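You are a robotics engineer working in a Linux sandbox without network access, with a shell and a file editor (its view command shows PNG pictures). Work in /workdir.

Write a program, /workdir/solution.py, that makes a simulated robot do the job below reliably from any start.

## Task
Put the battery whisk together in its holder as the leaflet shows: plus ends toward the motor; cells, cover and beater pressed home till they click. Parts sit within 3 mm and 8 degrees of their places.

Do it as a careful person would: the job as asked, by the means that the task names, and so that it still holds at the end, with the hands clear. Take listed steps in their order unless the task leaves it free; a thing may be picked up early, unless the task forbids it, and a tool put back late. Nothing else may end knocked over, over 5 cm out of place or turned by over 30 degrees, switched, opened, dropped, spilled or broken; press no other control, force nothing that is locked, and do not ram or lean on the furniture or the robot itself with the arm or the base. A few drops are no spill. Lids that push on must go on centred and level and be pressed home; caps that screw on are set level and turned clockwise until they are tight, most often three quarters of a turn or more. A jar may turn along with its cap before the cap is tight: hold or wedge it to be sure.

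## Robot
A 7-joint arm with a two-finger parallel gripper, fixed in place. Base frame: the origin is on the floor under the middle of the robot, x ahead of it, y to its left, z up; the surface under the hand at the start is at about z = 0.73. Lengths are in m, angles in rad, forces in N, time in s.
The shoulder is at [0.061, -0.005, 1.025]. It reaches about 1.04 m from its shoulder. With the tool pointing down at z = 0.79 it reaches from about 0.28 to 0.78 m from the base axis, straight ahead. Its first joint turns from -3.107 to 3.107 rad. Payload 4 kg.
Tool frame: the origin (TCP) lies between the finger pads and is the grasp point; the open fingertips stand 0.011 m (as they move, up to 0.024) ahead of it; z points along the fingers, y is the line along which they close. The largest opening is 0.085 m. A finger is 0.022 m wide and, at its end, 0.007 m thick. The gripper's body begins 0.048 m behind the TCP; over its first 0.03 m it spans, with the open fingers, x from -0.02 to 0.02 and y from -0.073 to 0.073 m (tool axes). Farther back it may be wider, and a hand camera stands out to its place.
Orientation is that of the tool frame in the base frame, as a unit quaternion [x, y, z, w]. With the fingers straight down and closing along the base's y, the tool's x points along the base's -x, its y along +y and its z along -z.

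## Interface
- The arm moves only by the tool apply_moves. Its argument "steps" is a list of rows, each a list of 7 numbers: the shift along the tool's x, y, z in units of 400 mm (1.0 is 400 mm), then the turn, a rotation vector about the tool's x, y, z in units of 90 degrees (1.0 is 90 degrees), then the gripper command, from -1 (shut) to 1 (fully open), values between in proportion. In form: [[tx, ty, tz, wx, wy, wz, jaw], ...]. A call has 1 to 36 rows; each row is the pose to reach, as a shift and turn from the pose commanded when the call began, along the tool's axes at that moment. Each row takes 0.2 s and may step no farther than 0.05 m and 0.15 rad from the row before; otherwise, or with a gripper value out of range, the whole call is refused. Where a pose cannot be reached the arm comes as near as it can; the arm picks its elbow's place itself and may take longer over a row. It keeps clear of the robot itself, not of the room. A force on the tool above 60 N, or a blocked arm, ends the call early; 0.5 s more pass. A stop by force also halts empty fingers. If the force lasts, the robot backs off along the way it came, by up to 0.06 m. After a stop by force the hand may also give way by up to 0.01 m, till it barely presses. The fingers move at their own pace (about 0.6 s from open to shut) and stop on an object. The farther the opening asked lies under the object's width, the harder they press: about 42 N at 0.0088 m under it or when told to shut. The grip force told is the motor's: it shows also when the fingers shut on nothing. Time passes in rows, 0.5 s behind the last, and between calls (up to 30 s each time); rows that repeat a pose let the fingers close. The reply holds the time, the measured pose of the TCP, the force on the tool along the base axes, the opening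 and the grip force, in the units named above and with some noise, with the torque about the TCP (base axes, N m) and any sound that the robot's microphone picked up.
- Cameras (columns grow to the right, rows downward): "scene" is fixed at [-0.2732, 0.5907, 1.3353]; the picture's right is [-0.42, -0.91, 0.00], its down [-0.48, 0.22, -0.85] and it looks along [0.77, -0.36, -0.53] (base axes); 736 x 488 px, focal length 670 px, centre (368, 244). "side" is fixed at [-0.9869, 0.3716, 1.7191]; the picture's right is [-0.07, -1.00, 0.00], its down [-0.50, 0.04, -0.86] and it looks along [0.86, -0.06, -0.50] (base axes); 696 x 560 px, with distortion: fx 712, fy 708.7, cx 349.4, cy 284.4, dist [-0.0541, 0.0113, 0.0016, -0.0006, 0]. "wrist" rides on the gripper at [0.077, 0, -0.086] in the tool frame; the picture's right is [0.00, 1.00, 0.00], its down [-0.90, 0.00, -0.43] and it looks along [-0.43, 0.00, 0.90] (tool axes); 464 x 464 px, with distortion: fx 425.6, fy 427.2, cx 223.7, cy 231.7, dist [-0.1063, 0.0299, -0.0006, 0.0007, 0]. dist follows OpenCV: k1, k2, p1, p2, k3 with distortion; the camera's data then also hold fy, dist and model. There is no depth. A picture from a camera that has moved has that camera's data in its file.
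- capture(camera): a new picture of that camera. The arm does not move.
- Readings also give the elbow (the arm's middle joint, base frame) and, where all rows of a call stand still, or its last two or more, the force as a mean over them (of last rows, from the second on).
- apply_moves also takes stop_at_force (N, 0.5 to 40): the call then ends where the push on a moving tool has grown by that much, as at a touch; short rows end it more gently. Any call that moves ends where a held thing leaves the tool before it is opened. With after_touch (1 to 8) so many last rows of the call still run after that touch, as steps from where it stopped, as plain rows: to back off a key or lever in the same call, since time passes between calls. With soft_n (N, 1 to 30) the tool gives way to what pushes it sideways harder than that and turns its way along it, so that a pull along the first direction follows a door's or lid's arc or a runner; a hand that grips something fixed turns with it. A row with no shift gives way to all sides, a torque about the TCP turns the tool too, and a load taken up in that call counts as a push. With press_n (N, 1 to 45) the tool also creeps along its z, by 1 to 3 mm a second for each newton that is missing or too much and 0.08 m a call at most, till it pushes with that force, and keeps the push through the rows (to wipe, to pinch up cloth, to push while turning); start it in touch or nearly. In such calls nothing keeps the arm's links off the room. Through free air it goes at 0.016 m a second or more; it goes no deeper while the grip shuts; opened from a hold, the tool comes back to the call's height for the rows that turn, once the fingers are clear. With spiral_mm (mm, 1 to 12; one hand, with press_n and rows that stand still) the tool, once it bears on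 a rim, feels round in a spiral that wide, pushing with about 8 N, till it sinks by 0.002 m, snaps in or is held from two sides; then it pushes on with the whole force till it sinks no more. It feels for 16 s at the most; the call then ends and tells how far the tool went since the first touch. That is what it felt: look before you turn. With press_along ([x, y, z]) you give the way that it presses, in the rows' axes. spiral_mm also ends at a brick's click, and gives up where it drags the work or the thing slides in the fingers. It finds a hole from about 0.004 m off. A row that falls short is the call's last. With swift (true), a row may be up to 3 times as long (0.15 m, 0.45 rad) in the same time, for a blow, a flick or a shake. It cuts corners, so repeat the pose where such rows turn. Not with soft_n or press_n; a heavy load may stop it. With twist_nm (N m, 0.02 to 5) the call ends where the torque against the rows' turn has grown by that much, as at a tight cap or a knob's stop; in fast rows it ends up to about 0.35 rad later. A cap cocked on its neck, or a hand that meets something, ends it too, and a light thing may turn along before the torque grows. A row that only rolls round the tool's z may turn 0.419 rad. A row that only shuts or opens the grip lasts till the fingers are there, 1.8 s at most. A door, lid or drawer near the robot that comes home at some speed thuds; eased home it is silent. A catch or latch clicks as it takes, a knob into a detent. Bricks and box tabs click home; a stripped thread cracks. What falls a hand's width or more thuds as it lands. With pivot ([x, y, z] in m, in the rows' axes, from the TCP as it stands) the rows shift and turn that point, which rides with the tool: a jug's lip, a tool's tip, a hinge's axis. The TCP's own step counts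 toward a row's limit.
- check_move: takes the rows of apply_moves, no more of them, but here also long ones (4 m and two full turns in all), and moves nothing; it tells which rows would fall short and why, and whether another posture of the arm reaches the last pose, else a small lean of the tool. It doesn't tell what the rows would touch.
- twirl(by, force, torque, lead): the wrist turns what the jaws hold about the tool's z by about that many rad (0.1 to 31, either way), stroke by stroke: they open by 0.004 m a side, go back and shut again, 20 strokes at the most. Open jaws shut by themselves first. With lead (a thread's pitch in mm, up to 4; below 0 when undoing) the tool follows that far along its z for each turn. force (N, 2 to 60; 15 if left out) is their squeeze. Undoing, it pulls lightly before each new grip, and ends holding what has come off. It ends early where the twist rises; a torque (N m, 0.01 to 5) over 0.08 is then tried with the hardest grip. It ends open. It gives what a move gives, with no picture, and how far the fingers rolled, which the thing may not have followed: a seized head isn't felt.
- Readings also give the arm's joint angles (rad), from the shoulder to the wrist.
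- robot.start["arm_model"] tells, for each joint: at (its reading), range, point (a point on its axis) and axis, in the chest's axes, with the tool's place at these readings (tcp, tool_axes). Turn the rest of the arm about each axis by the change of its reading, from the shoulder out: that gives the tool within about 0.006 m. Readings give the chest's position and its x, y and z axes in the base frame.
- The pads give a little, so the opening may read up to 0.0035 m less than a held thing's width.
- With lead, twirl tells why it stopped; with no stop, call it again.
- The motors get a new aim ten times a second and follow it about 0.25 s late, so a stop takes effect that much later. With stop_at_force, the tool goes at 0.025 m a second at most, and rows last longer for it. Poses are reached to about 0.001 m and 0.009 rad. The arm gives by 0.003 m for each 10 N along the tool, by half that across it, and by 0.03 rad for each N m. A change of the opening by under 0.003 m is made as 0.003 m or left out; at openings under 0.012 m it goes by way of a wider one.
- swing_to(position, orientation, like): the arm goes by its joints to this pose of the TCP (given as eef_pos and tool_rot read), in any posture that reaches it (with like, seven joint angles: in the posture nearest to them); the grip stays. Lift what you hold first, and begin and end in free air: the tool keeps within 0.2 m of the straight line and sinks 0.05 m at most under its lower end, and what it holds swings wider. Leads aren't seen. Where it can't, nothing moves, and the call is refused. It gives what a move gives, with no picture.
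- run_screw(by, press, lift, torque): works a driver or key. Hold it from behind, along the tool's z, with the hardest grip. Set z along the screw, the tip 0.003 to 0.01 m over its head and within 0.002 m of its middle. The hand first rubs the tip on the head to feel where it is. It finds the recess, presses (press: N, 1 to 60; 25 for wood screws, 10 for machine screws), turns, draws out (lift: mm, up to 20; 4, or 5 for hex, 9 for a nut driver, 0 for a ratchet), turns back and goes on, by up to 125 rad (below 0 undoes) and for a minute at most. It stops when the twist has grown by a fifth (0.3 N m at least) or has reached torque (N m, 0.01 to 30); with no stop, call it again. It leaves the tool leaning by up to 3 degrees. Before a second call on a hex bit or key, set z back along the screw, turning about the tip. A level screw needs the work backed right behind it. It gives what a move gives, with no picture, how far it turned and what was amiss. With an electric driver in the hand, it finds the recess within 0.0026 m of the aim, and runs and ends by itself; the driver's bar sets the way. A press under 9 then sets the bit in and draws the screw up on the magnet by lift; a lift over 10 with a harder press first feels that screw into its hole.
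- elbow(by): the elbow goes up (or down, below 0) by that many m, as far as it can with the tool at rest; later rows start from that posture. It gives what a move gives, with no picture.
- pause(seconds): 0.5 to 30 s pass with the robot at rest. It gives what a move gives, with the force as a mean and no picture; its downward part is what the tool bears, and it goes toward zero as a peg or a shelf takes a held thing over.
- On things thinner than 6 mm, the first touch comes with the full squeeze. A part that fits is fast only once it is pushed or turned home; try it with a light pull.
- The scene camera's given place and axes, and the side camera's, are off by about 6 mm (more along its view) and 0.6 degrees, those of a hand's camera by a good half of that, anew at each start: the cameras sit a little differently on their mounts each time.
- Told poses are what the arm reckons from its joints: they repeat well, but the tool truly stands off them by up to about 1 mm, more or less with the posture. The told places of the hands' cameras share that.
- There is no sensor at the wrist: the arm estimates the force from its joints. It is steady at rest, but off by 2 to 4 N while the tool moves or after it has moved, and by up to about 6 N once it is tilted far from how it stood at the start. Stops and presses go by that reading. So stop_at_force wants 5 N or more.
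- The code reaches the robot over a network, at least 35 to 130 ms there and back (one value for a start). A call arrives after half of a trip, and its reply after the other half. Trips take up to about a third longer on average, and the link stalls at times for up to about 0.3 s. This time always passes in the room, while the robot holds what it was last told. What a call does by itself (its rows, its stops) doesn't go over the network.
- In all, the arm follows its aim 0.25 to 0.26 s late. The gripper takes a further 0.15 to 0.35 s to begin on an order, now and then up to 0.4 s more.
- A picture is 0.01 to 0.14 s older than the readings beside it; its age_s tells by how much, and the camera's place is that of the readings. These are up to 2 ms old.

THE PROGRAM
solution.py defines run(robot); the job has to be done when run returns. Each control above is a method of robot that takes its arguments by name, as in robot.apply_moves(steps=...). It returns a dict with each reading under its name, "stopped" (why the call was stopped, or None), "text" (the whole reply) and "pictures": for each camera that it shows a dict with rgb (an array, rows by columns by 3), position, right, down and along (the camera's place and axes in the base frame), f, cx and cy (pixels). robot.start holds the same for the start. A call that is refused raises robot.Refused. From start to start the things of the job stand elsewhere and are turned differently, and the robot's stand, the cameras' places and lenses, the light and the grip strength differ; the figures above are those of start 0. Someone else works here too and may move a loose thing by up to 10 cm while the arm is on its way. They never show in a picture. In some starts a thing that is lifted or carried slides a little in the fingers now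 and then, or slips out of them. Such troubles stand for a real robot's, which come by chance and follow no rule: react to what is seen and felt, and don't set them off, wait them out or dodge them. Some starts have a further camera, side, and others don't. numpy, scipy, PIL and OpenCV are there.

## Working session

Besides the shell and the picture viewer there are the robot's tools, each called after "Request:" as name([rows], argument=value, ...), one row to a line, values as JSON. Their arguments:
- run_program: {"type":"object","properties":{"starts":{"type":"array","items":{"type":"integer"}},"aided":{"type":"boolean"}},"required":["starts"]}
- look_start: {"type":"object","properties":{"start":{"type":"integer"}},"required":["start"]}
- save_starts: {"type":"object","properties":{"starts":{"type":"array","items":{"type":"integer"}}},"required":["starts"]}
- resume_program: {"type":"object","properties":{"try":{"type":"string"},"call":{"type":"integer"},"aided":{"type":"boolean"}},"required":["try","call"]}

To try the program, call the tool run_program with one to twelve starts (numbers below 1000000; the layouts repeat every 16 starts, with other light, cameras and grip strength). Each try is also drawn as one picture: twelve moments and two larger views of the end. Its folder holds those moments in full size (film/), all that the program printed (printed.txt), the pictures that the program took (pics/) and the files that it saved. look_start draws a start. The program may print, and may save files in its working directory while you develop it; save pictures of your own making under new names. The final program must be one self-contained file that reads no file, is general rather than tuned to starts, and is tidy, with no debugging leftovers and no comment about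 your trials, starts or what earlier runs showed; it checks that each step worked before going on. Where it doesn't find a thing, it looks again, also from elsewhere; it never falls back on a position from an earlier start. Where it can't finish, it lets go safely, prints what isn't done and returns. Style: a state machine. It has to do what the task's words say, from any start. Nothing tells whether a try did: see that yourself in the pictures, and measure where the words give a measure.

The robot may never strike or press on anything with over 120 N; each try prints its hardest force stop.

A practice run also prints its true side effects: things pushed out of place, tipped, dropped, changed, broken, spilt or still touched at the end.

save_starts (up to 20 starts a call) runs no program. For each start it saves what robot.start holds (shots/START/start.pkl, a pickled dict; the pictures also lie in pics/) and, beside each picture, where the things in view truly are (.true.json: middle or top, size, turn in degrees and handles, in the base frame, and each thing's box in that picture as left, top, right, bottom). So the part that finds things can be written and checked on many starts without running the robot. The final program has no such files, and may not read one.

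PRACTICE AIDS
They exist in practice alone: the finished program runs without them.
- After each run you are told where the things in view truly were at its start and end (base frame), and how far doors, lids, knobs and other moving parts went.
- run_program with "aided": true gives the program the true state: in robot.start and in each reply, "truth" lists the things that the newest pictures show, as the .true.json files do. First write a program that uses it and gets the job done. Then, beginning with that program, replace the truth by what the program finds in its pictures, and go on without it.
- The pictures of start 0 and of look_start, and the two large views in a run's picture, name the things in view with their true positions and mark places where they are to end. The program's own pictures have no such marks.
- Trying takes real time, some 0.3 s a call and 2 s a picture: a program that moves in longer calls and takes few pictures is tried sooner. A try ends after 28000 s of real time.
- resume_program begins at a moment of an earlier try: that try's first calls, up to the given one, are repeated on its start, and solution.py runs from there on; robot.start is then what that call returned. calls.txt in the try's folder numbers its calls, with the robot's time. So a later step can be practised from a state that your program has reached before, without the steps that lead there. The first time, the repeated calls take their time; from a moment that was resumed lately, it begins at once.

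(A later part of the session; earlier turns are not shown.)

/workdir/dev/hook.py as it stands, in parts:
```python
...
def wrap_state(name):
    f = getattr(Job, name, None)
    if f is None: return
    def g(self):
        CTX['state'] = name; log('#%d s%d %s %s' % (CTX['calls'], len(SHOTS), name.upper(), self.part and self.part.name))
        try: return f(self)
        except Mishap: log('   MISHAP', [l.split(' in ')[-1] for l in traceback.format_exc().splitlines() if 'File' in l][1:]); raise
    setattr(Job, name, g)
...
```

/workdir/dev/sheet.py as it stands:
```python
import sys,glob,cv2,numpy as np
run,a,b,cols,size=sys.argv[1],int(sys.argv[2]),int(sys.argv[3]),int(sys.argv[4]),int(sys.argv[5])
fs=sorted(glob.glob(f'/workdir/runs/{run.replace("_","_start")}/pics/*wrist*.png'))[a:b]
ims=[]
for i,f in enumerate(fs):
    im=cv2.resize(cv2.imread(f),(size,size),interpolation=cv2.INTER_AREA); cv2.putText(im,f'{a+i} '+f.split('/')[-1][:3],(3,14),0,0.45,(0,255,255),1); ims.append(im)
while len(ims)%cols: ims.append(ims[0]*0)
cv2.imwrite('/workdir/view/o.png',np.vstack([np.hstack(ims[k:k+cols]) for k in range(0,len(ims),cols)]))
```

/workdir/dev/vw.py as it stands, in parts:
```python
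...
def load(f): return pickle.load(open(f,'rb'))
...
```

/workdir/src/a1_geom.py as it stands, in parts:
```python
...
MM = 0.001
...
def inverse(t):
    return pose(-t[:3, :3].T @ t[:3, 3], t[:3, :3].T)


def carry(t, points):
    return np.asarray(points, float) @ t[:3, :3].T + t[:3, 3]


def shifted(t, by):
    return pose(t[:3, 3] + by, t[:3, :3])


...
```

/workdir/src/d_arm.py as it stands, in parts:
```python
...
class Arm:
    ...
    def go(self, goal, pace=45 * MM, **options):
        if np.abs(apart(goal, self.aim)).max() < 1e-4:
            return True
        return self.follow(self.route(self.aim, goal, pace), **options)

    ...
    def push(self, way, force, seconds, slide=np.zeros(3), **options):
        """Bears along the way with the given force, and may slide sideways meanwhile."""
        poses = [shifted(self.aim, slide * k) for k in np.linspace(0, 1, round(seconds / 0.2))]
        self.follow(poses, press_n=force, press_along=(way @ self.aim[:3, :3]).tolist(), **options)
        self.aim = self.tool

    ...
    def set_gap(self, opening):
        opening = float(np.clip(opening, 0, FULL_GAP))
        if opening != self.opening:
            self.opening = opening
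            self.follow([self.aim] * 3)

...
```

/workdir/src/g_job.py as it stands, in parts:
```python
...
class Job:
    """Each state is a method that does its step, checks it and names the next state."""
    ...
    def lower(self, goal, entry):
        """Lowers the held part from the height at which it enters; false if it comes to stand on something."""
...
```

View /workdir/view/o.png

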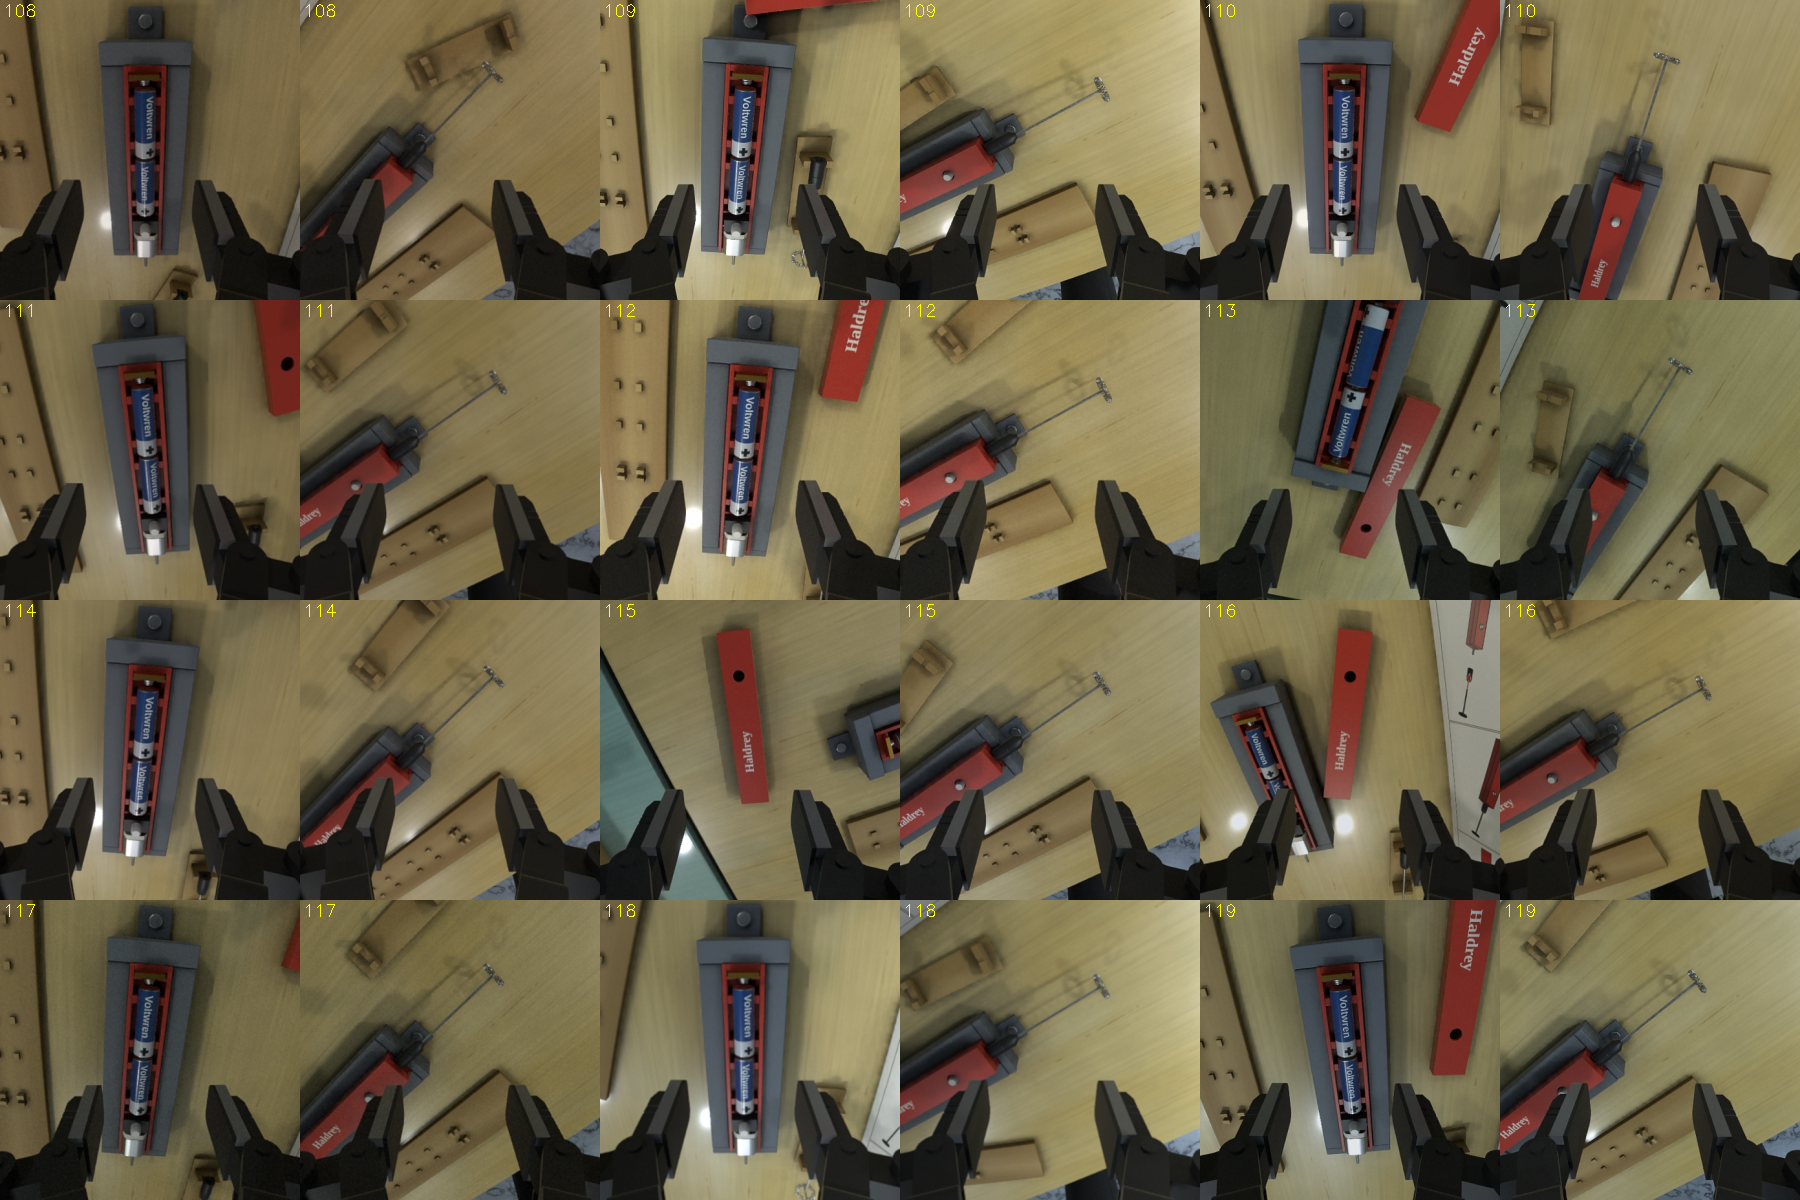

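Request:
run_program(starts=[120,121,122,123,500000,500010])

```text
start 120: the program ran to its end; ended at 524 s after 355 calls; force stops 0; side effects: none; picture: runs/028_start120/film.png
truly, at the start (base frame, m): spring contact middle [0.368, 0.26, 0.738], turned 92.0 degrees; switch block middle [0.626, 0.119, 0.742], turned -93.0 degrees; motor middle [0.591, 0.169, 0.738], turned 170.0 degrees; cell middle [0.645, 0.22, 0.737], turned 72.0 degrees; cell middle [0.439, 0.225, 0.741], turned 56.0 degrees; whisk cover middle [0.337, 0.453, 0.738], turned 52.0 degrees; beater middle [0.657, 0.351, 0.752], turned -150.0 degrees; hopper cover middle [0.778, -0.014, 0.741], turned 135.0 degrees; grounds drawer middle [0.841, -0.092, 0.75], turned -45.0 degrees
truly, at the end (base frame, m): spring contact middle [0.458, 0.425, 0.764], turned -45.0 degrees; switch block middle [0.541, 0.343, 0.768], turned 136.0 degrees; motor middle [0.563, 0.322, 0.764], turned 135.0 degrees; cell middle [0.481, 0.404, 0.763], turned -45.0 degrees; cell middle [0.517, 0.368, 0.763], turned -45.0 degrees; whisk cover middle [0.51, 0.374, 0.767], turned -45.0 degrees; beater middle [0.608, 0.277, 0.76], turned 123.0 degrees; notched rest middle [0.644, 0.366, 0.741], turned -47.0 degrees; whisk shell middle [0.51, 0.374, 0.759], turned -45.0 degrees; cell board middle [0.458, 0.286, 0.737], turned -52.0 degrees; leaflet middle [0.688, 0.54, 0.863], turned -40.0 degrees; mill hopper middle [0.87, 0.078, 0.751], turned 135.0 degrees; hopper cover middle [0.778, -0.014, 0.741], turned 135.0 degrees
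The whisk is put together.

start 121: the program ran to its end; ended at 444 s after 318 calls; force stops 0; side effects: none; picture: runs/028_start121/film.png
truly, at the start (base frame, m): spring contact middle [0.411, 0.311, 0.738], turned 0.0 degrees; switch block middle [0.48, 0.413, 0.742], turned -9.0 degrees; motor middle [0.513, 0.141, 0.738], turned 128.0 degrees; cell middle [0.203, 0.444, 0.737], turned -168.0 degrees; cell middle [0.284, 0.512, 0.737], turned 168.0 degrees; whisk cover middle [0.418, 0.536, 0.738], turned 111.0 degrees; beater middle [0.547, 0.431, 0.752], turned -144.0 degrees; cell board middle [0.361, 0.29, 0.737], turned -45.0 degrees; whisk shell middle [0.439, 0.374, 0.759], turned -45.0 degrees; notched rest middle [0.533, 0.444, 0.741], turned -41.0 degrees; leaflet middle [0.66, 0.522, 0.863], turned -44.0 degrees
truly, at the end (base frame, m): spring contact middle [0.386, 0.425, 0.764], turned -45.0 degrees; switch block middle [0.469, 0.343, 0.768], turned -45.0 degrees; motor middle [0.492, 0.321, 0.764], turned 134.0 degrees; cell middle [0.409, 0.403, 0.763], turned -45.0 degrees; cell middle [0.445, 0.367, 0.763], turned -45.0 degrees; whisk cover middle [0.439, 0.374, 0.767], turned -45.0 degrees; beater middle [0.536, 0.275, 0.76], turned 72.0 degrees; whisk shell middle [0.439, 0.374, 0.759], turned -45.0 degrees; notched rest middle [0.533, 0.444, 0.741], turned -41.0 degrees; cell board middle [0.361, 0.29, 0.737], turned -45.0 degrees; leaflet middle [0.66, 0.522, 0.863], turned -44.0 degrees; mill hopper middle [0.799, 0.078, 0.751], turned 135.0 degrees; hopper cover middle [0.707, -0.014, 0.741], turned 135.0 degrees
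The whisk is put together.

start 122: the program ran to its end; ended at 515 s after 349 calls; force stops 0; side effects: none; picture: runs/028_start122/film.png
truly, at the start (base frame, m): spring contact middle [0.631, 0.314, 0.735], turned 117.0 degrees; switch block middle [0.336, 0.413, 0.75], turned -5.0 degrees; motor middle [0.707, 0.218, 0.738], turned 155.0 degrees; cell middle [0.374, 0.306, 0.737], turned 157.0 degrees; cell middle [0.479, 0.4, 0.737], turned -174.0 degrees; whisk cover middle [0.456, 0.599, 0.738], turned 74.0 degrees; beater middle [0.699, 0.33, 0.752], turned -154.0 degrees; lolly stick middle [0.127, 0.622, 0.789], turned -45.0 degrees; lolly stick middle [0.17, 0.665, 0.789], turned -45.0 degrees; lolly stick middle [0.212, 0.707, 0.789], turned -45.0 degrees; lolly stick middle [0.064, 0.686, 0.789], turned -45.0 degrees; slotted block middle [0.138, 0.696, 0.759], turned -45.0 degrees; lolly stick middle [0.106, 0.728, 0.789], turned -45.0 degrees; cell board middle [0.452, 0.35, 0.737], turned -40.0 degrees; lolly stick middle [0.148, 0.771, 0.789], turned -45.0 degrees
truly, at the end (base frame, m): spring contact middle [0.493, 0.461, 0.764], turned -45.0 degrees; switch block middle [0.576, 0.379, 0.768], turned -45.0 degrees; motor middle [0.598, 0.356, 0.764], turned 135.0 degrees; cell middle [0.552, 0.403, 0.763], turned -45.0 degrees; cell middle [0.516, 0.439, 0.763], turned -45.0 degrees; whisk cover middle [0.545, 0.409, 0.767], turned -45.0 degrees; beater middle [0.643, 0.311, 0.76], turned -172.0 degrees; notched rest middle [0.687, 0.345, 0.741], turned -51.0 degrees; whisk shell middle [0.545, 0.409, 0.759], turned -45.0 degrees; leaflet middle [0.828, 0.45, 0.863], turned -51.0 degrees; cell board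 middle [0.452, 0.35, 0.737], turned -40.0 degrees; mill hopper middle [0.905, 0.113, 0.751], turned 135.0 degrees; hopper cover middle [0.813, 0.021, 0.741], turned 135.0 degrees
The whisk is put together.

start 123: the program ran to its end; ended at 578 s after 401 calls; force stops 0; side effects: none; picture: runs/028_start123/film.png
truly, at the start (base frame, m): spring contact middle [0.519, 0.493, 0.738], turned 178.0 degrees; switch block middle [0.366, 0.557, 0.742], turned 63.0 degrees; motor middle [0.415, 0.29, 0.738], turned 130.0 degrees; cell middle [0.293, 0.489, 0.745], turned -23.0 degrees; cell middle [0.235, 0.413, 0.737], turned 7.0 degrees; whisk cover middle [0.523, 0.665, 0.738], turned -107.0 degrees; beater middle [0.529, 0.349, 0.752], turned 170.0 degrees; mill hopper middle [0.47, 0.04, 0.751], turned 90.0 degrees; notched rest middle [0.528, 0.369, 0.741], turned -87.0 degrees; hopper cover middle [0.34, 0.04, 0.741], turned 90.0 degrees; crank grip middle [0.49, -0.07, 0.749], turned 90.0 degrees; leaflet middle [0.678, 0.425, 0.863], turned -91.0 degrees; grounds drawer middle [0.33, -0.06, 0.75], turned -90.0 degrees; whisk shell middle [0.425, 0.504, 0.759], turned -90.0 degrees; leaflet middle [0.689, -0.2, 0.863], turned -90.0 degrees; mill body middle [0.42, -0.2, 0.765], turned -90.0 degrees
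truly, at the end (base frame, m): spring contact middle [0.425, 0.577, 0.764], turned -90.0 degrees; switch block middle [0.424, 0.461, 0.768], turned 90.0 degrees; motor middle [0.426, 0.43, 0.764], turned 90.0 degrees; cell middle [0.425, 0.495, 0.763], turned -90.0 degrees; cell middle [0.425, 0.546, 0.763], turned -90.0 degrees; whisk cover middle [0.425, 0.504, 0.767], turned -90.0 degrees; beater middle [0.426, 0.366, 0.761], turned 28.0 degrees; notched rest middle [0.528, 0.369, 0.741], turned -87.0 degrees; whisk shell middle [0.425, 0.504, 0.759], turned -90.0 degrees; cell board middle [0.31, 0.5, 0.737], turned -90.0 degrees; leaflet middle [0.679, 0.425, 0.863], turned -91.0 degrees; mill hopper middle [0.47, 0.04, 0.751], turned 90.0 degrees; hopper cover middle [0.34, 0.04, 0.741], turned 90.0 degrees
The whisk is put together.

start 500000: the program ran to its end; ended at 576 s after 408 calls; force stops 0; side effects: none; picture: runs/028_start500000/film.png
truly, at the start (base frame, m): spring contact middle [0.456, 0.53, 0.738], turned -67.0 degrees; switch block middle [0.431, 0.32, 0.736], turned 158.0 degrees; motor middle [0.578, 0.219, 0.738], turned 147.0 degrees; cell middle [0.379, 0.182, 0.737], turned -160.0 degrees; cell middle [0.422, 0.151, 0.737], turned 45.0 degrees; whisk cover middle [0.389, 0.525, 0.738], turned 133.0 degrees; beater middle [0.619, 0.334, 0.752], turned -141.0 degrees; hopper cover middle [0.707, -0.014, 0.741], turned 135.0 degrees; mill hopper middle [0.799, 0.078, 0.751], turned 135.0 degrees; notched rest middle [0.604, 0.346, 0.741], turned -38.0 degrees; grounds drawer middle [0.771, -0.092, 0.75], turned -45.0 degrees; whisk shell middle [0.439, 0.374, 0.759], turned -45.0 degrees; cell board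 middle [0.357, 0.319, 0.737], turned -47.0 degrees; crank grip middle [0.891, 0.014, 0.749], turned 135.0 degrees
truly, at the end (base frame, m): spring contact middle [0.387, 0.424, 0.764], turned -45.0 degrees; switch block middle [0.47, 0.343, 0.768], turned 135.0 degrees; motor middle [0.492, 0.32, 0.764], turned 136.0 degrees; cell middle [0.41, 0.403, 0.763], turned -45.0 degrees; cell middle [0.446, 0.367, 0.763], turned -45.0 degrees; whisk cover middle [0.439, 0.373, 0.767], turned -45.0 degrees; beater middle [0.538, 0.276, 0.759], turned 64.0 degrees; notched rest middle [0.603, 0.345, 0.741], turned -37.0 degrees; whisk shell middle [0.439, 0.373, 0.759], turned -45.0 degrees; cell board middle [0.355, 0.327, 0.737], turned -47.0 degrees; leaflet middle [0.596, 0.582, 0.863], turned -43.0 degrees; mill hopper middle [0.799, 0.078, 0.751], turned 135.0 degrees; hopper cover middle [0.707, -0.014, 0.741], turned 135.0 degrees
The whisk is put together.

start 500010: the program ran to its end; ended at 506 s after 364 calls; force stops 0; side effects: none; picture: runs/028_start500010/film.png
truly, at the start (base frame, m): spring contact middle [0.631, 0.314, 0.735], turned 117.0 degrees; switch block middle [0.336, 0.413, 0.75], turned -5.0 degrees; motor middle [0.707, 0.218, 0.738], turned 155.0 degrees; cell middle [0.374, 0.306, 0.737], turned 157.0 degrees; cell middle [0.479, 0.4, 0.737], turned -174.0 degrees; whisk cover middle [0.456, 0.599, 0.738], turned 74.0 degrees; beater middle [0.699, 0.33, 0.752], turned -154.0 degrees; cell board middle [0.452, 0.35, 0.737], turned -40.0 degrees; whisk shell middle [0.545, 0.409, 0.759], turned -45.0 degrees; notched rest middle [0.687, 0.345, 0.741], turned -51.0 degrees
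truly, at the end (base frame, m): spring contact middle [0.493, 0.46, 0.764], turned -45.0 degrees; switch block middle [0.576, 0.379, 0.768], turned -44.0 degrees; motor middle [0.598, 0.357, 0.764], turned 136.0 degrees; cell middle [0.515, 0.439, 0.763], turned -45.0 degrees; cell middle [0.551, 0.403, 0.763], turned -45.0 degrees; whisk cover middle [0.545, 0.409, 0.767], turned -45.0 degrees; beater middle [0.644, 0.312, 0.76], turned -158.0 degrees; notched rest middle [0.687, 0.345, 0.741], turned -51.0 degrees; whisk shell middle [0.545, 0.409, 0.759], turned -45.0 degrees; leaflet middle [0.828, 0.45, 0.863], turned -51.0 degrees; cell board middle [0.452, 0.35, 0.737], turned -40.0 degrees; mill hopper middle [0.905, 0.113, 0.751], turned 135.0 degrees; hopper cover middle [0.813, 0.021, 0.741], turned 135.0 degrees
The whisk is put together.
```

```bash
cd /workdir && for r in 026_start108 027_start116 027_start118 028_start120 028_start123 028_start500000 028_start500010; do echo $r $(ls runs/$r/pics/*wrist*.png | wc -l); done; python3 dev/sheet.py 028_123 14 78 8 200
```

```text
026_start108 60
027_start116 62
027_start118 65
028_start120 70
028_start123 75
028_start500000 73
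028_start500010 65
```

View /workdir/view/o.png

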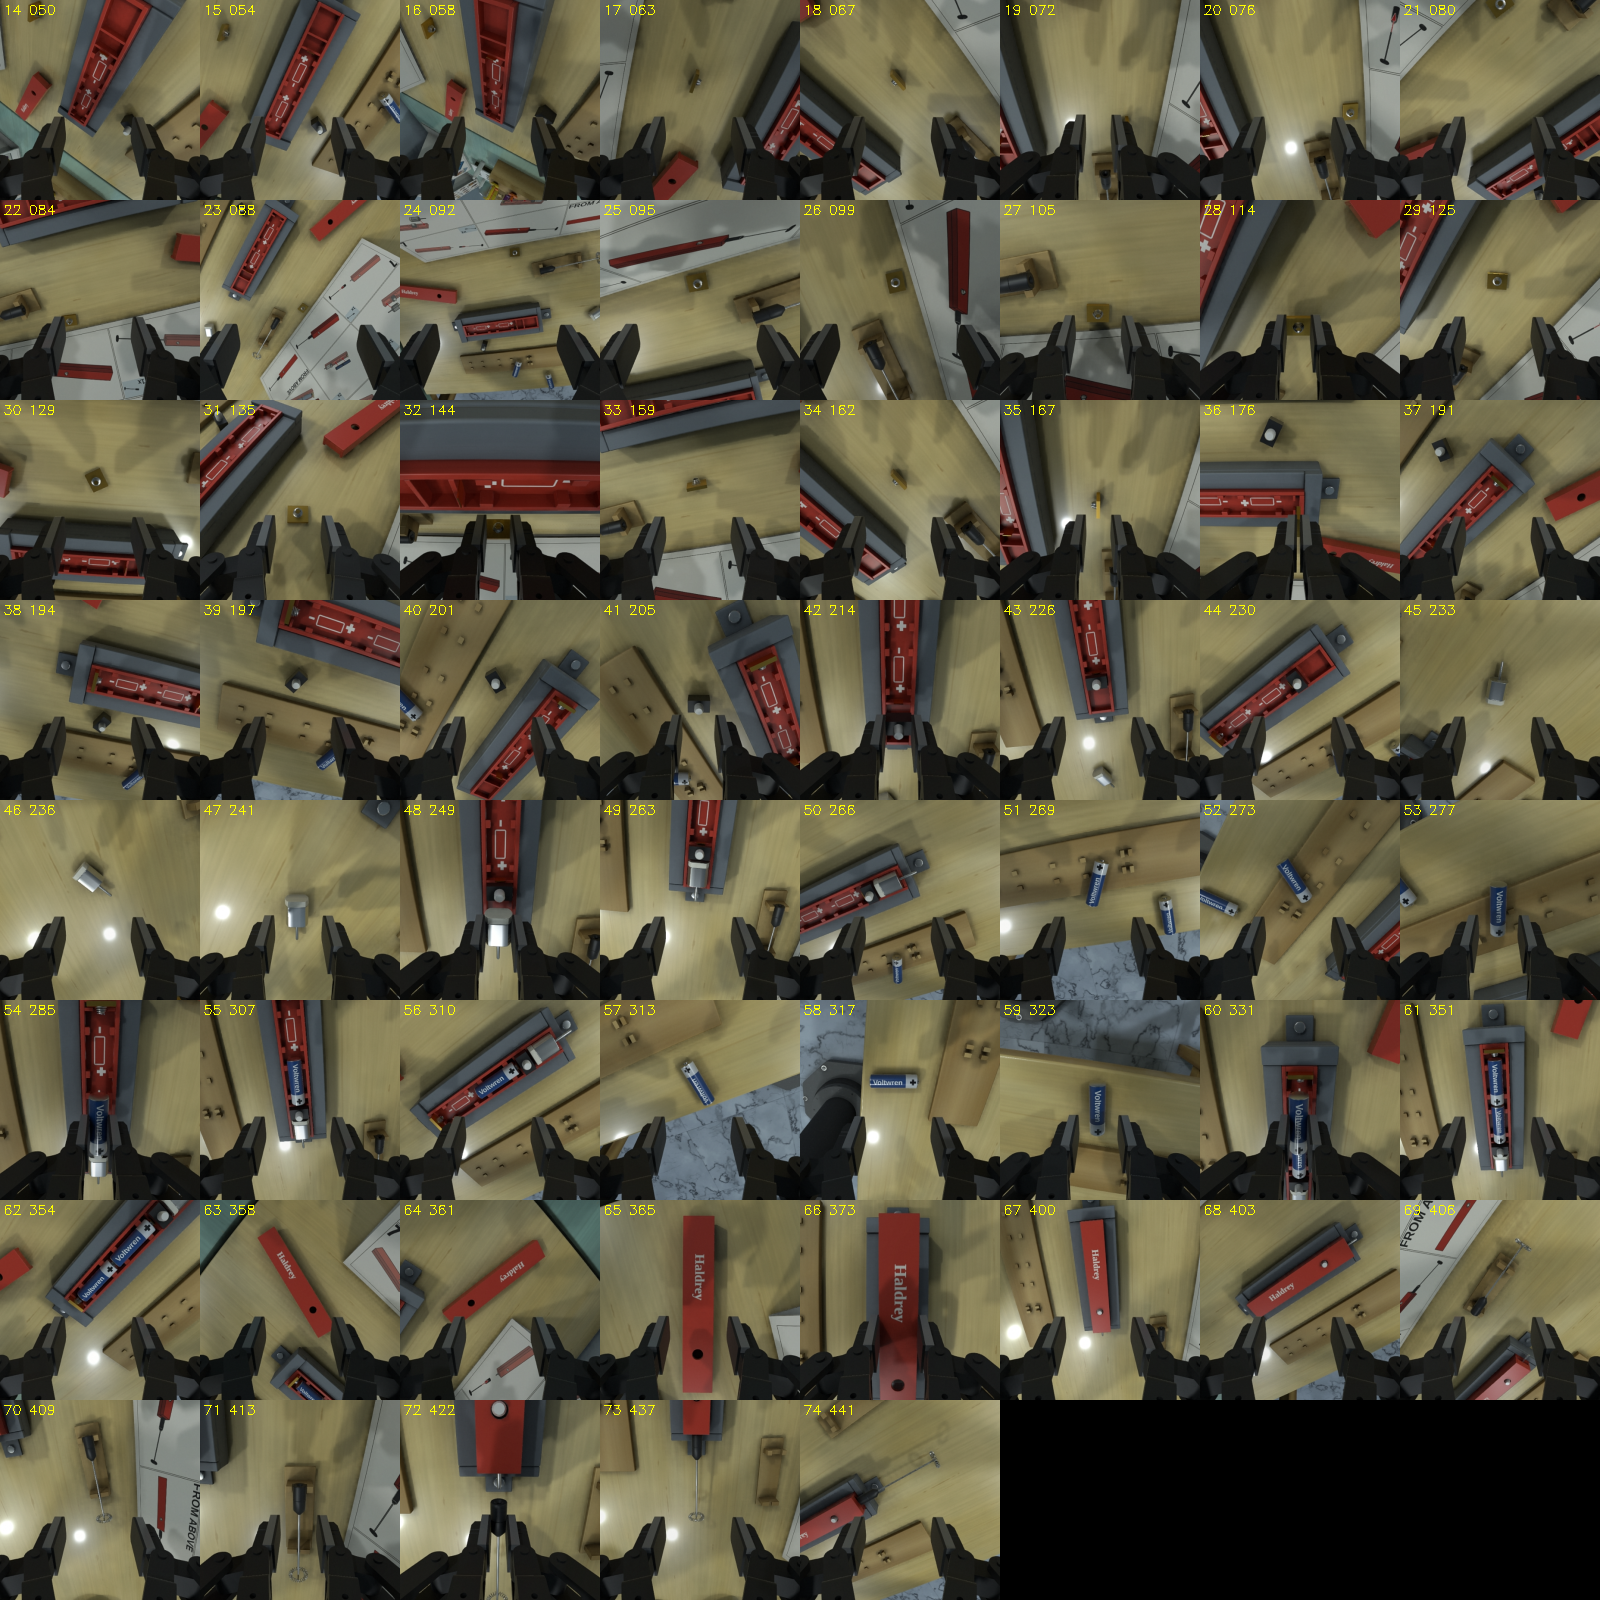

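Request:
run_program(starts=[31337,271828,777001,90211,654318,999999])

```text
start 31337: the program ran to its end; ended at 454 s after 324 calls; force stops 0; side effects: none; picture: runs/029_start31337/film.png
truly, at the start (base frame, m): spring contact middle [0.411, 0.311, 0.738], turned 0.0 degrees; switch block middle [0.48, 0.413, 0.742], turned -9.0 degrees; motor middle [0.513, 0.141, 0.738], turned 128.0 degrees; cell middle [0.203, 0.444, 0.737], turned -168.0 degrees; cell middle [0.284, 0.512, 0.737], turned 168.0 degrees; whisk cover middle [0.418, 0.536, 0.738], turned 111.0 degrees; beater middle [0.547, 0.431, 0.752], turned -144.0 degrees; cell board middle [0.361, 0.29, 0.737], turned -45.0 degrees; whisk shell middle [0.439, 0.374, 0.759], turned -45.0 degrees; notched rest middle [0.533, 0.444, 0.741], turned -41.0 degrees
truly, at the end (base frame, m): spring contact middle [0.387, 0.425, 0.764], turned -45.0 degrees; switch block middle [0.469, 0.343, 0.768], turned 135.0 degrees; motor middle [0.492, 0.321, 0.764], turned 135.0 degrees; cell middle [0.409, 0.403, 0.763], turned -45.0 degrees; cell middle [0.445, 0.367, 0.763], turned -45.0 degrees; whisk cover middle [0.439, 0.374, 0.767], turned -45.0 degrees; beater middle [0.537, 0.276, 0.76], turned -169.0 degrees; whisk shell middle [0.439, 0.374, 0.759], turned -45.0 degrees; notched rest middle [0.532, 0.444, 0.741], turned -40.0 degrees; cell board middle [0.361, 0.29, 0.737], turned -45.0 degrees; leaflet middle [0.66, 0.522, 0.863], turned -44.0 degrees; mill hopper middle [0.799, 0.078, 0.751], turned 135.0 degrees; hopper cover middle [0.707, -0.014, 0.741], turned 135.0 degrees
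The whisk is put together.

start 271828: the program ran to its end; ended at 472 s after 332 calls; force stops 0; side effects: none; picture: runs/029_start271828/film.png
truly, at the start (base frame, m): spring contact middle [0.045, 0.714, 0.738], turned 115.0 degrees; switch block middle [-0.048, 0.575, 0.742], turned 39.0 degrees; motor middle [0.285, 0.518, 0.738], turned -131.0 degrees; cell middle [0.235, 0.573, 0.737], turned 94.0 degrees; cell middle [0.047, 0.464, 0.743], turned -97.0 degrees; whisk cover middle [0.053, 0.651, 0.738], turned 160.0 degrees; beater middle [0.269, 0.673, 0.752], turned -113.0 degrees; lolly stick middle [-0.35, 0.43, 0.789], turned 0.0 degrees; lolly stick middle [-0.35, 0.49, 0.789], turned 0.0 degrees; cell board middle [0.028, 0.428, 0.737], turned -5.0 degrees; lolly stick middle [-0.35, 0.55, 0.789], turned 0.0 degrees; slotted block middle [-0.395, 0.49, 0.759], turned 0.0 degrees; lolly stick middle [-0.44, 0.43, 0.789], turned 0.0 degrees; lolly stick middle [-0.44, 0.49, 0.789], turned 0.0 degrees; whisk shell middle [0.096, 0.575, 0.759], turned 0.0 degrees; lolly stick middle [-0.44, 0.55, 0.789], turned 0.0 degrees
truly, at the end (base frame, m): spring contact middle [0.023, 0.574, 0.764], turned 0.0 degrees; switch block middle [0.14, 0.575, 0.768], turned 180.0 degrees; motor middle [0.171, 0.575, 0.764], turned -180.0 degrees; cell middle [0.105, 0.575, 0.763], turned -1.0 degrees; cell middle [0.055, 0.575, 0.763], turned 0.0 degrees; whisk cover middle [0.096, 0.575, 0.767], turned 0.0 degrees; beater middle [0.235, 0.575, 0.76], turned 132.0 degrees; notched rest middle [0.25, 0.676, 0.741], turned -10.0 degrees; whisk shell middle [0.096, 0.575, 0.759], turned 0.0 degrees; leaflet middle [0.14, 0.839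, 0.863], turned 0.0 degrees; cell board middle [0.028, 0.428, 0.737], turned -5.0 degrees; mill hopper middle [0.56, 0.62, 0.751], turned 180.0 degrees; hopper cover middle [0.56, 0.49, 0.741], turned 180.0 degrees
The whisk is put together.

start 777001: the program ran to its end; ended at 455 s after 321 calls; force stops 0; side effects: none; picture: runs/029_start777001/film.png
truly, at the start (base frame, m): spring contact middle [0.411, 0.311, 0.738], turned 0.0 degrees; switch block middle [0.48, 0.413, 0.742], turned -9.0 degrees; motor middle [0.513, 0.141, 0.738], turned 128.0 degrees; cell middle [0.203, 0.444, 0.737], turned -168.0 degrees; cell middle [0.284, 0.512, 0.737], turned 168.0 degrees; whisk cover middle [0.418, 0.536, 0.738], turned 111.0 degrees; beater middle [0.547, 0.431, 0.752], turned -144.0 degrees; hopper cover middle [0.707, -0.014, 0.741], turned 135.0 degrees; cell board middle [0.361, 0.29, 0.737], turned -45.0 degrees; grounds drawer middle [0.771, -0.092, 0.75], turned -45.0 degrees; mill hopper middle [0.799, 0.078, 0.751], turned 135.0 degrees
truly, at the end (base frame, m): spring contact middle [0.387, 0.426, 0.764], turned -45.0 degrees; switch block middle [0.47, 0.344, 0.768], turned -44.0 degrees; motor middle [0.492, 0.322, 0.764], turned 136.0 degrees; cell middle [0.41, 0.404, 0.763], turned -45.0 degrees; cell middle [0.446, 0.368, 0.763], turned -45.0 degrees; whisk cover middle [0.439, 0.374, 0.767], turned -45.0 degrees; beater middle [0.538, 0.277, 0.76], turned 98.0 degrees; whisk shell middle [0.439, 0.374, 0.759], turned -45.0 degrees; notched rest middle [0.533, 0.444, 0.741], turned -41.0 degrees; cell board middle [0.361, 0.29, 0.737], turned -45.0 degrees; leaflet middle [0.66, 0.522, 0.863], turned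 -44.0 degrees; mill hopper middle [0.799, 0.078, 0.751], turned 135.0 degrees; hopper cover middle [0.707, -0.014, 0.741], turned 135.0 degrees
The whisk is put together.

start 90211: the program ran to its end; ended at 490 s after 341 calls; force stops 0; side effects: none; picture: runs/029_start90211/film.png
truly, at the start (base frame, m): spring contact middle [0.604, 0.449, 0.738], turned 61.0 degrees; switch block middle [0.586, 0.495, 0.742], turned -13.0 degrees; motor middle [0.59, 0.123, 0.738], turned 116.0 degrees; cell middle [0.677, 0.283, 0.737], turned 8.0 degrees; cell middle [0.409, 0.286, 0.737], turned -30.0 degrees; whisk cover middle [0.491, 0.545, 0.738], turned 30.0 degrees; beater middle [0.692, 0.393, 0.752], turned -136.0 degrees; cell board middle [0.502, 0.29, 0.737], turned -45.0 degrees; whisk shell middle [0.581, 0.374, 0.759], turned -45.0 degrees; notched rest middle [0.676, 0.404, 0.741], turned -33.0 degrees
truly, at the end (base frame, m): spring contact middle [0.529, 0.426, 0.764], turned -45.0 degrees; switch block middle [0.611, 0.343, 0.768], turned 134.0 degrees; motor middle [0.633, 0.321, 0.764], turned 136.0 degrees; cell middle [0.551, 0.403, 0.763], turned -45.0 degrees; cell middle [0.587, 0.367, 0.763], turned -45.0 degrees; whisk cover middle [0.58, 0.374, 0.767], turned -45.0 degrees; beater middle [0.679, 0.276, 0.76], turned -153.0 degrees; whisk shell middle [0.58, 0.374, 0.759], turned -45.0 degrees; notched rest middle [0.676, 0.404, 0.741], turned -33.0 degrees; cell board middle [0.502, 0.29, 0.737], turned -45.0 degrees; leaflet middle [0.81, 0.507, 0.863], turned -44.0 degrees; mill hopper middle [0.94, 0.078, 0.751], turned 135.0 degrees; hopper cover middle [0.849, -0.014, 0.741], turned 135.0 degrees
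The motor has left the fingers; looking for it.
The whisk is put together.

start 654318: the program ran to its end; ended at 518 s after 348 calls; force stops 0; side effects: none; picture: runs/029_start654318/film.png
truly, at the start (base frame, m): spring contact middle [0.507, -0.352, 0.738], turned 37.0 degrees; switch block middle [0.563, 0.014, 0.742], turned -156.0 degrees; motor middle [0.638, -0.338, 0.738], turned 72.0 degrees; cell middle [0.65, -0.002, 0.737], turned 113.0 degrees; cell middle [0.507, -0.185, 0.741], turned -11.0 degrees; whisk cover middle [0.768, -0.084, 0.738], turned 73.0 degrees; beater middle [0.791, -0.358, 0.752], turned 176.0 degrees; cell board middle [0.557, -0.184, 0.737], turned -83.0 degrees; whisk shell middle [0.675, -0.196, 0.759], turned -90.0 degrees; lolly stick middle [0.53, 0.25, 0.789], turned -90.0 degrees; lolly stick middle [0.59, 0.25, 0.789], turned -90.0 degrees; lolly stick middle [0.65, 0.25, 0.789], turned -90.0 degrees
truly, at the end (base frame, m): spring contact middle [0.675, -0.123, 0.764], turned -90.0 degrees; switch block middle [0.675, -0.24, 0.768], turned 90.0 degrees; motor middle [0.674, -0.271, 0.764], turned 91.0 degrees; cell middle [0.675, -0.205, 0.763], turned -90.0 degrees; cell middle [0.675, -0.154, 0.763], turned -90.0 degrees; whisk cover middle [0.675, -0.196, 0.767], turned -90.0 degrees; beater middle [0.674, -0.335, 0.759], turned 169.0 degrees; whisk shell middle [0.675, -0.196, 0.759], turned -90.0 degrees; notched rest middle [0.788, -0.339, 0.741], turned -81.0 degrees; cell board middle [0.557, -0.184, 0.737], turned -83.0 degrees; leaflet middle [0.926, -0.201, 0.863], turned -91.0 degrees; mill hopper middle [0.72, -0.66, 0.751], turned 90.0 degrees
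The switch block has left the fingers; looking for it.
The whisk is put together.

start 999999: the program ran to its end; ended at 455 s after 314 calls; force stops 0; side effects: none; picture: runs/029_start999999/film.png
truly, at the start (base frame, m): spring contact middle [0.464, 0.469, 0.738], turned -148.0 degrees; switch block middle [0.356, 0.339, 0.742], turned -178.0 degrees; motor middle [0.688, 0.246, 0.738], turned 157.0 degrees; cell middle [0.448, 0.403, 0.742], turned -118.0 degrees; cell middle [0.599, 0.136, 0.737], turned 130.0 degrees; whisk cover middle [0.568, 0.522, 0.738], turned -33.0 degrees; beater middle [0.737, 0.348, 0.752], turned -148.0 degrees; cell board middle [0.502, 0.29, 0.737], turned -45.0 degrees
truly, at the end (base frame, m): spring contact middle [0.528, 0.425, 0.764], turned -45.0 degrees; switch block middle [0.611, 0.342, 0.768], turned 135.0 degrees; motor middle [0.633, 0.321, 0.764], turned 135.0 degrees; cell middle [0.587, 0.367, 0.763], turned -45.0 degrees; cell middle [0.551, 0.403, 0.763], turned -45.0 degrees; whisk cover middle [0.58, 0.374, 0.767], turned -45.0 degrees; beater middle [0.678, 0.276, 0.76], turned -153.0 degrees; whisk shell middle [0.58, 0.374, 0.759], turned -45.0 degrees; notched rest middle [0.723, 0.362, 0.741], turned -45.0 degrees; cell board middle [0.502, 0.29, 0.737], turned -45.0 degrees; leaflet middle [0.834, 0.481, 0.863], turned -44.0 degrees; mill hopper middle [0.94, 0.078, 0.751], turned 135.0 degrees; hopper cover middle [0.849, -0.014, 0.741], turned 135.0 degrees
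The whisk is put together.
```

```bash
cd /workdir && cat dev/resume.py; cat mkx; cat dev/x4.py; grep -A14 'PUSH_ON' runs/025_start99/log.txt | cut -c1-220; tail -n 22 runs/025_start99/calls.txt
```

```text
def job_at(robot, run, shot):
    d = pickle.load(open('/workdir/runs/%s/data.pkl' % run, 'rb')); s = d['shots'][shot]
    for st in State: wrap_state(st.name.lower())
    spy = Spy(robot); spy.start = dict(d['start']); spy.start.update(robot.start)
    J = CTX['job'] = Job(spy); sc = J.scene; CTX['d'] = d
    sc.table, sc.outline, J.mount, J.calibrated = s['table'], s['outline'], s['mount'], True
    sc.trace_table([View(x['pic'], s['mount'], x['gap']) for x in d['shots'][:shot] if x['tag'] == 'survey'][:8])
    for t in [sc.holder, sc.leaflet] + sc.props + sc.parts: t.at = s['things'][t.name]
    for p in sc.parts: p.seated = p.name in s['seated']
    J.part = next((p for p in sc.parts if p.name == s['part']), None)
    J.arm.opening = J.arm.gap
    J.look()
    return J
def finish(J):
    pickle.dump(dict(shots=SHOTS, start=CTX['d']['start'], things={t.name: t.at for t in [J.scene.holder, J.scene.leaflet] + J.scene.props + J.scene.parts}, mount=J.mount, table=J.scene.table), open('data.pkl', 'wb'))
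def drive(J, state, until=lambda J, state: False):
    try:
        while state is not State.DONE and not until(J, state):
            try: state = getattr(J, state.name.lower())()
            except Mishap:
                J.mishaps += 1; state = State.RECOVER if J.mishaps < 10 else State.LEAVE
    except Exception: log(traceback.format_exc()); print(traceback.format_exc()[-600:])
#!/bin/sh
cd /workdir; cat src/*.py dev/hook.py dev/resume.py $1 > solution.py

def run(robot):
    for st in State: wrap_state(st.name.lower())
    d = pickle.load(open('/workdir/runs/022_start82/data.pkl', 'rb'))
    spy = Spy(robot); spy.start = dict(d['start']); spy.start.update(robot.start)
    J = CTX['job'] = Job(spy); arm = J.arm; arm.opening = 0.0015
    out = d['things']['holder'][:3, 0]
    def show(tag):
        o = robot.capture(camera='scene')
        print(tag, arm.force, [(t['name'], t['centre'], t['tilt'], t['foot_top_z']) for t in o['truth'] if t['name'] in ('motor', 'beater')])
    show('held')
    arm.go(shifted(arm.aim, 1.5 * MM * out), pace=2 * MM); show('eased')
    arm.go(shifted(arm.aim, 1.0 * MM * EZ), pace=2 * MM); show('raised')
    arm.set_gap(0.02); show('open')
    robot.pause(seconds=3); show('later')
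#293 s54 PUSH_ON beater
   load 2.16 [-0.8 0.1 -0.0 | 0.0 0.0 -0.1] 1.92 [-4.0 0.1 5.1 | 0.0 -3.4 -0.1] gap 0.012
   shell [0.3 -0.4 -0.0 | -0.0 0.0 0.0]
   slide 0.01 True [0.8 0.4 0.1 | -0.1 -0.1 0.0] [ 0.35 -1.91 -0.99]
   slide 0.003 True [2.5 -0.4 0.2 | -0.1 -0.4 -0.2] [ 2.4  -0.71  0.7 ]
   #303 apply_moves None snap  [0.652, 0.3006, 0.7855] [8.2, -6.9, -0.5] [0.414, 1.094, -0.162, 0.894, 0.173, 1.152, 1.794]
   press (12, array([ 8.2, -6.9, -0.5]), np.float64(-0.0011235181970413182), ['snap'])
#306 s55 CHECK beater
   fit 2.11 rival 1.05 at [94.2 -1.   6. ] up [-0.03  0.01  1.  ] yaw 0
   each [1.83 2.05]
   offset [-0.4 -0.6 -1.5 | -0.0 1.8 0.2]
#314 s57 CHOOSE beater
#314 s57 LEAVE None
294 450.2 s apply_moves
295 451.6 s apply_moves
296 452.6 s apply_moves
297 452.7 s capture
298 454.1 s apply_moves
299 455.2 s apply_moves
300 456.2 s apply_moves
301 457.2 s apply_moves
302 458.2 s apply_moves
303 460.4 s apply_moves
304 462.8 s apply_moves
305 464.0 s apply_moves
306 465.8 s apply_moves
307 467.4 s apply_moves
308 468.5 s apply_moves
309 469.5 s apply_moves
310 470.3 s apply_moves
311 470.4 s capture
312 474.2 s apply_moves
313 475.2 s apply_moves
314 475.3 s capture
315 478.0 s apply_moves
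```

```bash
cd /workdir && cat > dev/x5.py <<'EOF'

def run(robot):
    for st in State: wrap_state(st.name.lower())
    d = pickle.load(open('/workdir/runs/025_start99/data.pkl', 'rb'))
    spy = Spy(robot); spy.start = dict(d['start']); spy.start.update(robot.start)
    J = CTX['job'] = Job(spy); arm = J.arm; arm.opening = 0.0015
    H = d['things']['holder']; out = H[:3, 0]; t0 = arm.tool
    def show(tag):
        o = robot.capture(camera='scene')
        print(tag, 'tool', ((arm.tool - t0)[:3, 3] @ H[:3, :3] * 1000).round(1), 'F', (arm.force @ H[:3, :3]).round(1), [s for s in arm.sounds if s],
              [(t['name'], (carry(inverse(H), t['centre']) * 1000).round(1).tolist(), t['tilt']) for t in o['truth'] if t['name'] in ('motor', 'beater', 'whisk shell')])
    show('held')
    for k in range(5):
        arm.go(shifted(arm.aim, (1.5 if k == 0 else 0.8) * MM * out), pace=2 * MM); show('pull %d' % k)
        if arm.force @ out < -5: break
    arm.set_gap(0.0235); show('open')
    robot.pause(seconds=3); show('later')
    robot.pause(seconds=20); show('much later')
EOF
./mkx dev/x5.py
```

```text
(no output)
```

Request:
resume_program(try="025_start99", call=303, aided=true)

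```text
start 99: the program ran to its end; ended at 492 s after 17 calls; force stops 0; side effects: none; picture: runs/030_start99/film.png
truly, at the start (base frame, m): spring contact middle [0.604, 0.449, 0.738], turned 61.0 degrees; switch block middle [0.586, 0.495, 0.742], turned -13.0 degrees; motor middle [0.59, 0.123, 0.738], turned 116.0 degrees; cell middle [0.677, 0.283, 0.737], turned 8.0 degrees; cell middle [0.409, 0.286, 0.737], turned -30.0 degrees; whisk cover middle [0.491, 0.545, 0.738], turned 30.0 degrees; beater middle [0.692, 0.393, 0.752], turned -136.0 degrees; lolly stick middle [0.163, 0.587, 0.789], turned -45.0 degrees; lolly stick middle [0.205, 0.629, 0.789], turned -45.0 degrees; lolly stick middle [0.099, 0.651, 0.789], turned -45.0 degrees; lolly stick middle [0.247, 0.672, 0.789], turned -45.0 degrees; slotted block middle [0.173, 0.661, 0.759], turned -45.0 degrees; lolly stick middle [0.141, 0.693, 0.789], turned -45.0 degrees; lolly stick middle [0.184, 0.735, 0.789], turned -45.0 degrees
truly, at the end (base frame, m): spring contact middle [0.528, 0.425, 0.764], turned -45.0 degrees; switch block middle [0.611, 0.343, 0.768], turned -45.0 degrees; motor middle [0.633, 0.321, 0.764], turned 135.0 degrees; cell middle [0.587, 0.368, 0.763], turned -45.0 degrees; cell middle [0.551, 0.404, 0.763], turned -45.0 degrees; whisk cover middle [0.581, 0.374, 0.767], turned -45.0 degrees; beater middle [0.678, 0.276, 0.76], turned -151.0 degrees; whisk shell middle [0.581, 0.374, 0.759], turned -45.0 degrees; notched rest middle [0.676, 0.404, 0.741], turned -33.0 degrees; cell board middle [0.502, 0.29, 0.737], turned -45.0 degrees; leaflet middle [0.81, 0.507, 0.863], turned -44.0 degrees; mill hopper middle [0.94, 0.078,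 0.751], turned 135.0 degrees; hopper cover middle [0.849, -0.014, 0.741], turned 135.0 degrees
held tool [0. 0. 0.] F [10.7  0.9 -0.5] [] [('motor', [72.5, -1.8, 8.2], 88), ('beater', [136.1, -1.8, 10.1], 89), ('whisk shell', [-1.8, -1.0, 3.2], 0)]
pull 0 tool [ 0.1 -0.  -0.2] F [9.9 0.6 0.1] [] [('motor', [72.5, -1.8, 8.2], 88), ('beater', [136.1, -1.8, 9.1], 89), ('whisk shell', [-1.8, -1.0, 3.2], 0)]
pull 1 tool [ 0.3  0.6 -0.2] F [ 8.6  0.7 -0.1] [] [('motor', [72.5, -1.8, 8.2], 88), ('beater', [136.1, -1.8, 9.1], 89), ('whisk shell', [-1.1, -0.3, 3.2], 0)]
pull 2 tool [ 0.3  0.3 -0.4] F [ 7.8  1.1 -0. ] [] [('motor', [72.5, -1.8, 8.2], 89), ('beater', [136.1, -1.8, 9.1], 90), ('whisk shell', [-1.8, -1.0, 3.2], 0)]
pull 3 tool [ 0.4  0.5 -0.4] F [ 7.8  0.8 -0.1] [] [('motor', [72.5, -1.8, 8.2], 89), ('beater', [136.1, -1.8, 9.1], 90), ('whisk shell', [-1.1, -0.3, 3.2], 0)]
pull 4 tool [ 0.4  0.4 -0.6] F [7.  1.3 0.1] [] [('motor', [72.5, -1.8, 8.2], 89), ('beater', [136.1, -1.8, 9.1], 90), ('whisk shell', [-1.8, -1.0, 3.2], 0)]
open tool [ 0.7  0.6 -0.7] F [-0.8 -0.5 -1. ] [] [('motor', [73.2, -1.0, 8.1], 93), ('beater', [136.8, -1.1, 4.1], 94), ('whisk shell', [-1.1, -0.3, 3.2], 0)]
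later tool [ 0.7  0.6 -0.7] F [-0.8 -0.5 -1. ] [] [('motor', [73.2, -1.0, 8.1], 93), ('beater', [136.8, -1.1, 4.1], 94), ('whisk shell', [-1.1, -0.3, 3.2], 0)]
much later tool [ 0.7  0.6 -0.7] F [-0.8 -0.5 -1. ] [] [('motor', [73.2, -1.0, 8.1], 93), ('beater', [136.8, -1.1, 4.1], 94), ('whisk shell', [-1.1, -0.3, 3.2], 0)]
```

```bash
cd /workdir && python3 - <<'EOF'
s=open('dev/x5.py').read()
i=s.index("    for k in range(5):"); j=s.index("    arm.set_gap")
s=s[:i]+"    arm.push(out, 5, 2.0); show('pull')\n"+s[j:]
open('dev/x5.py','w').write(s)
EOF
./mkx dev/x5.py
```

```text
(no output)
```

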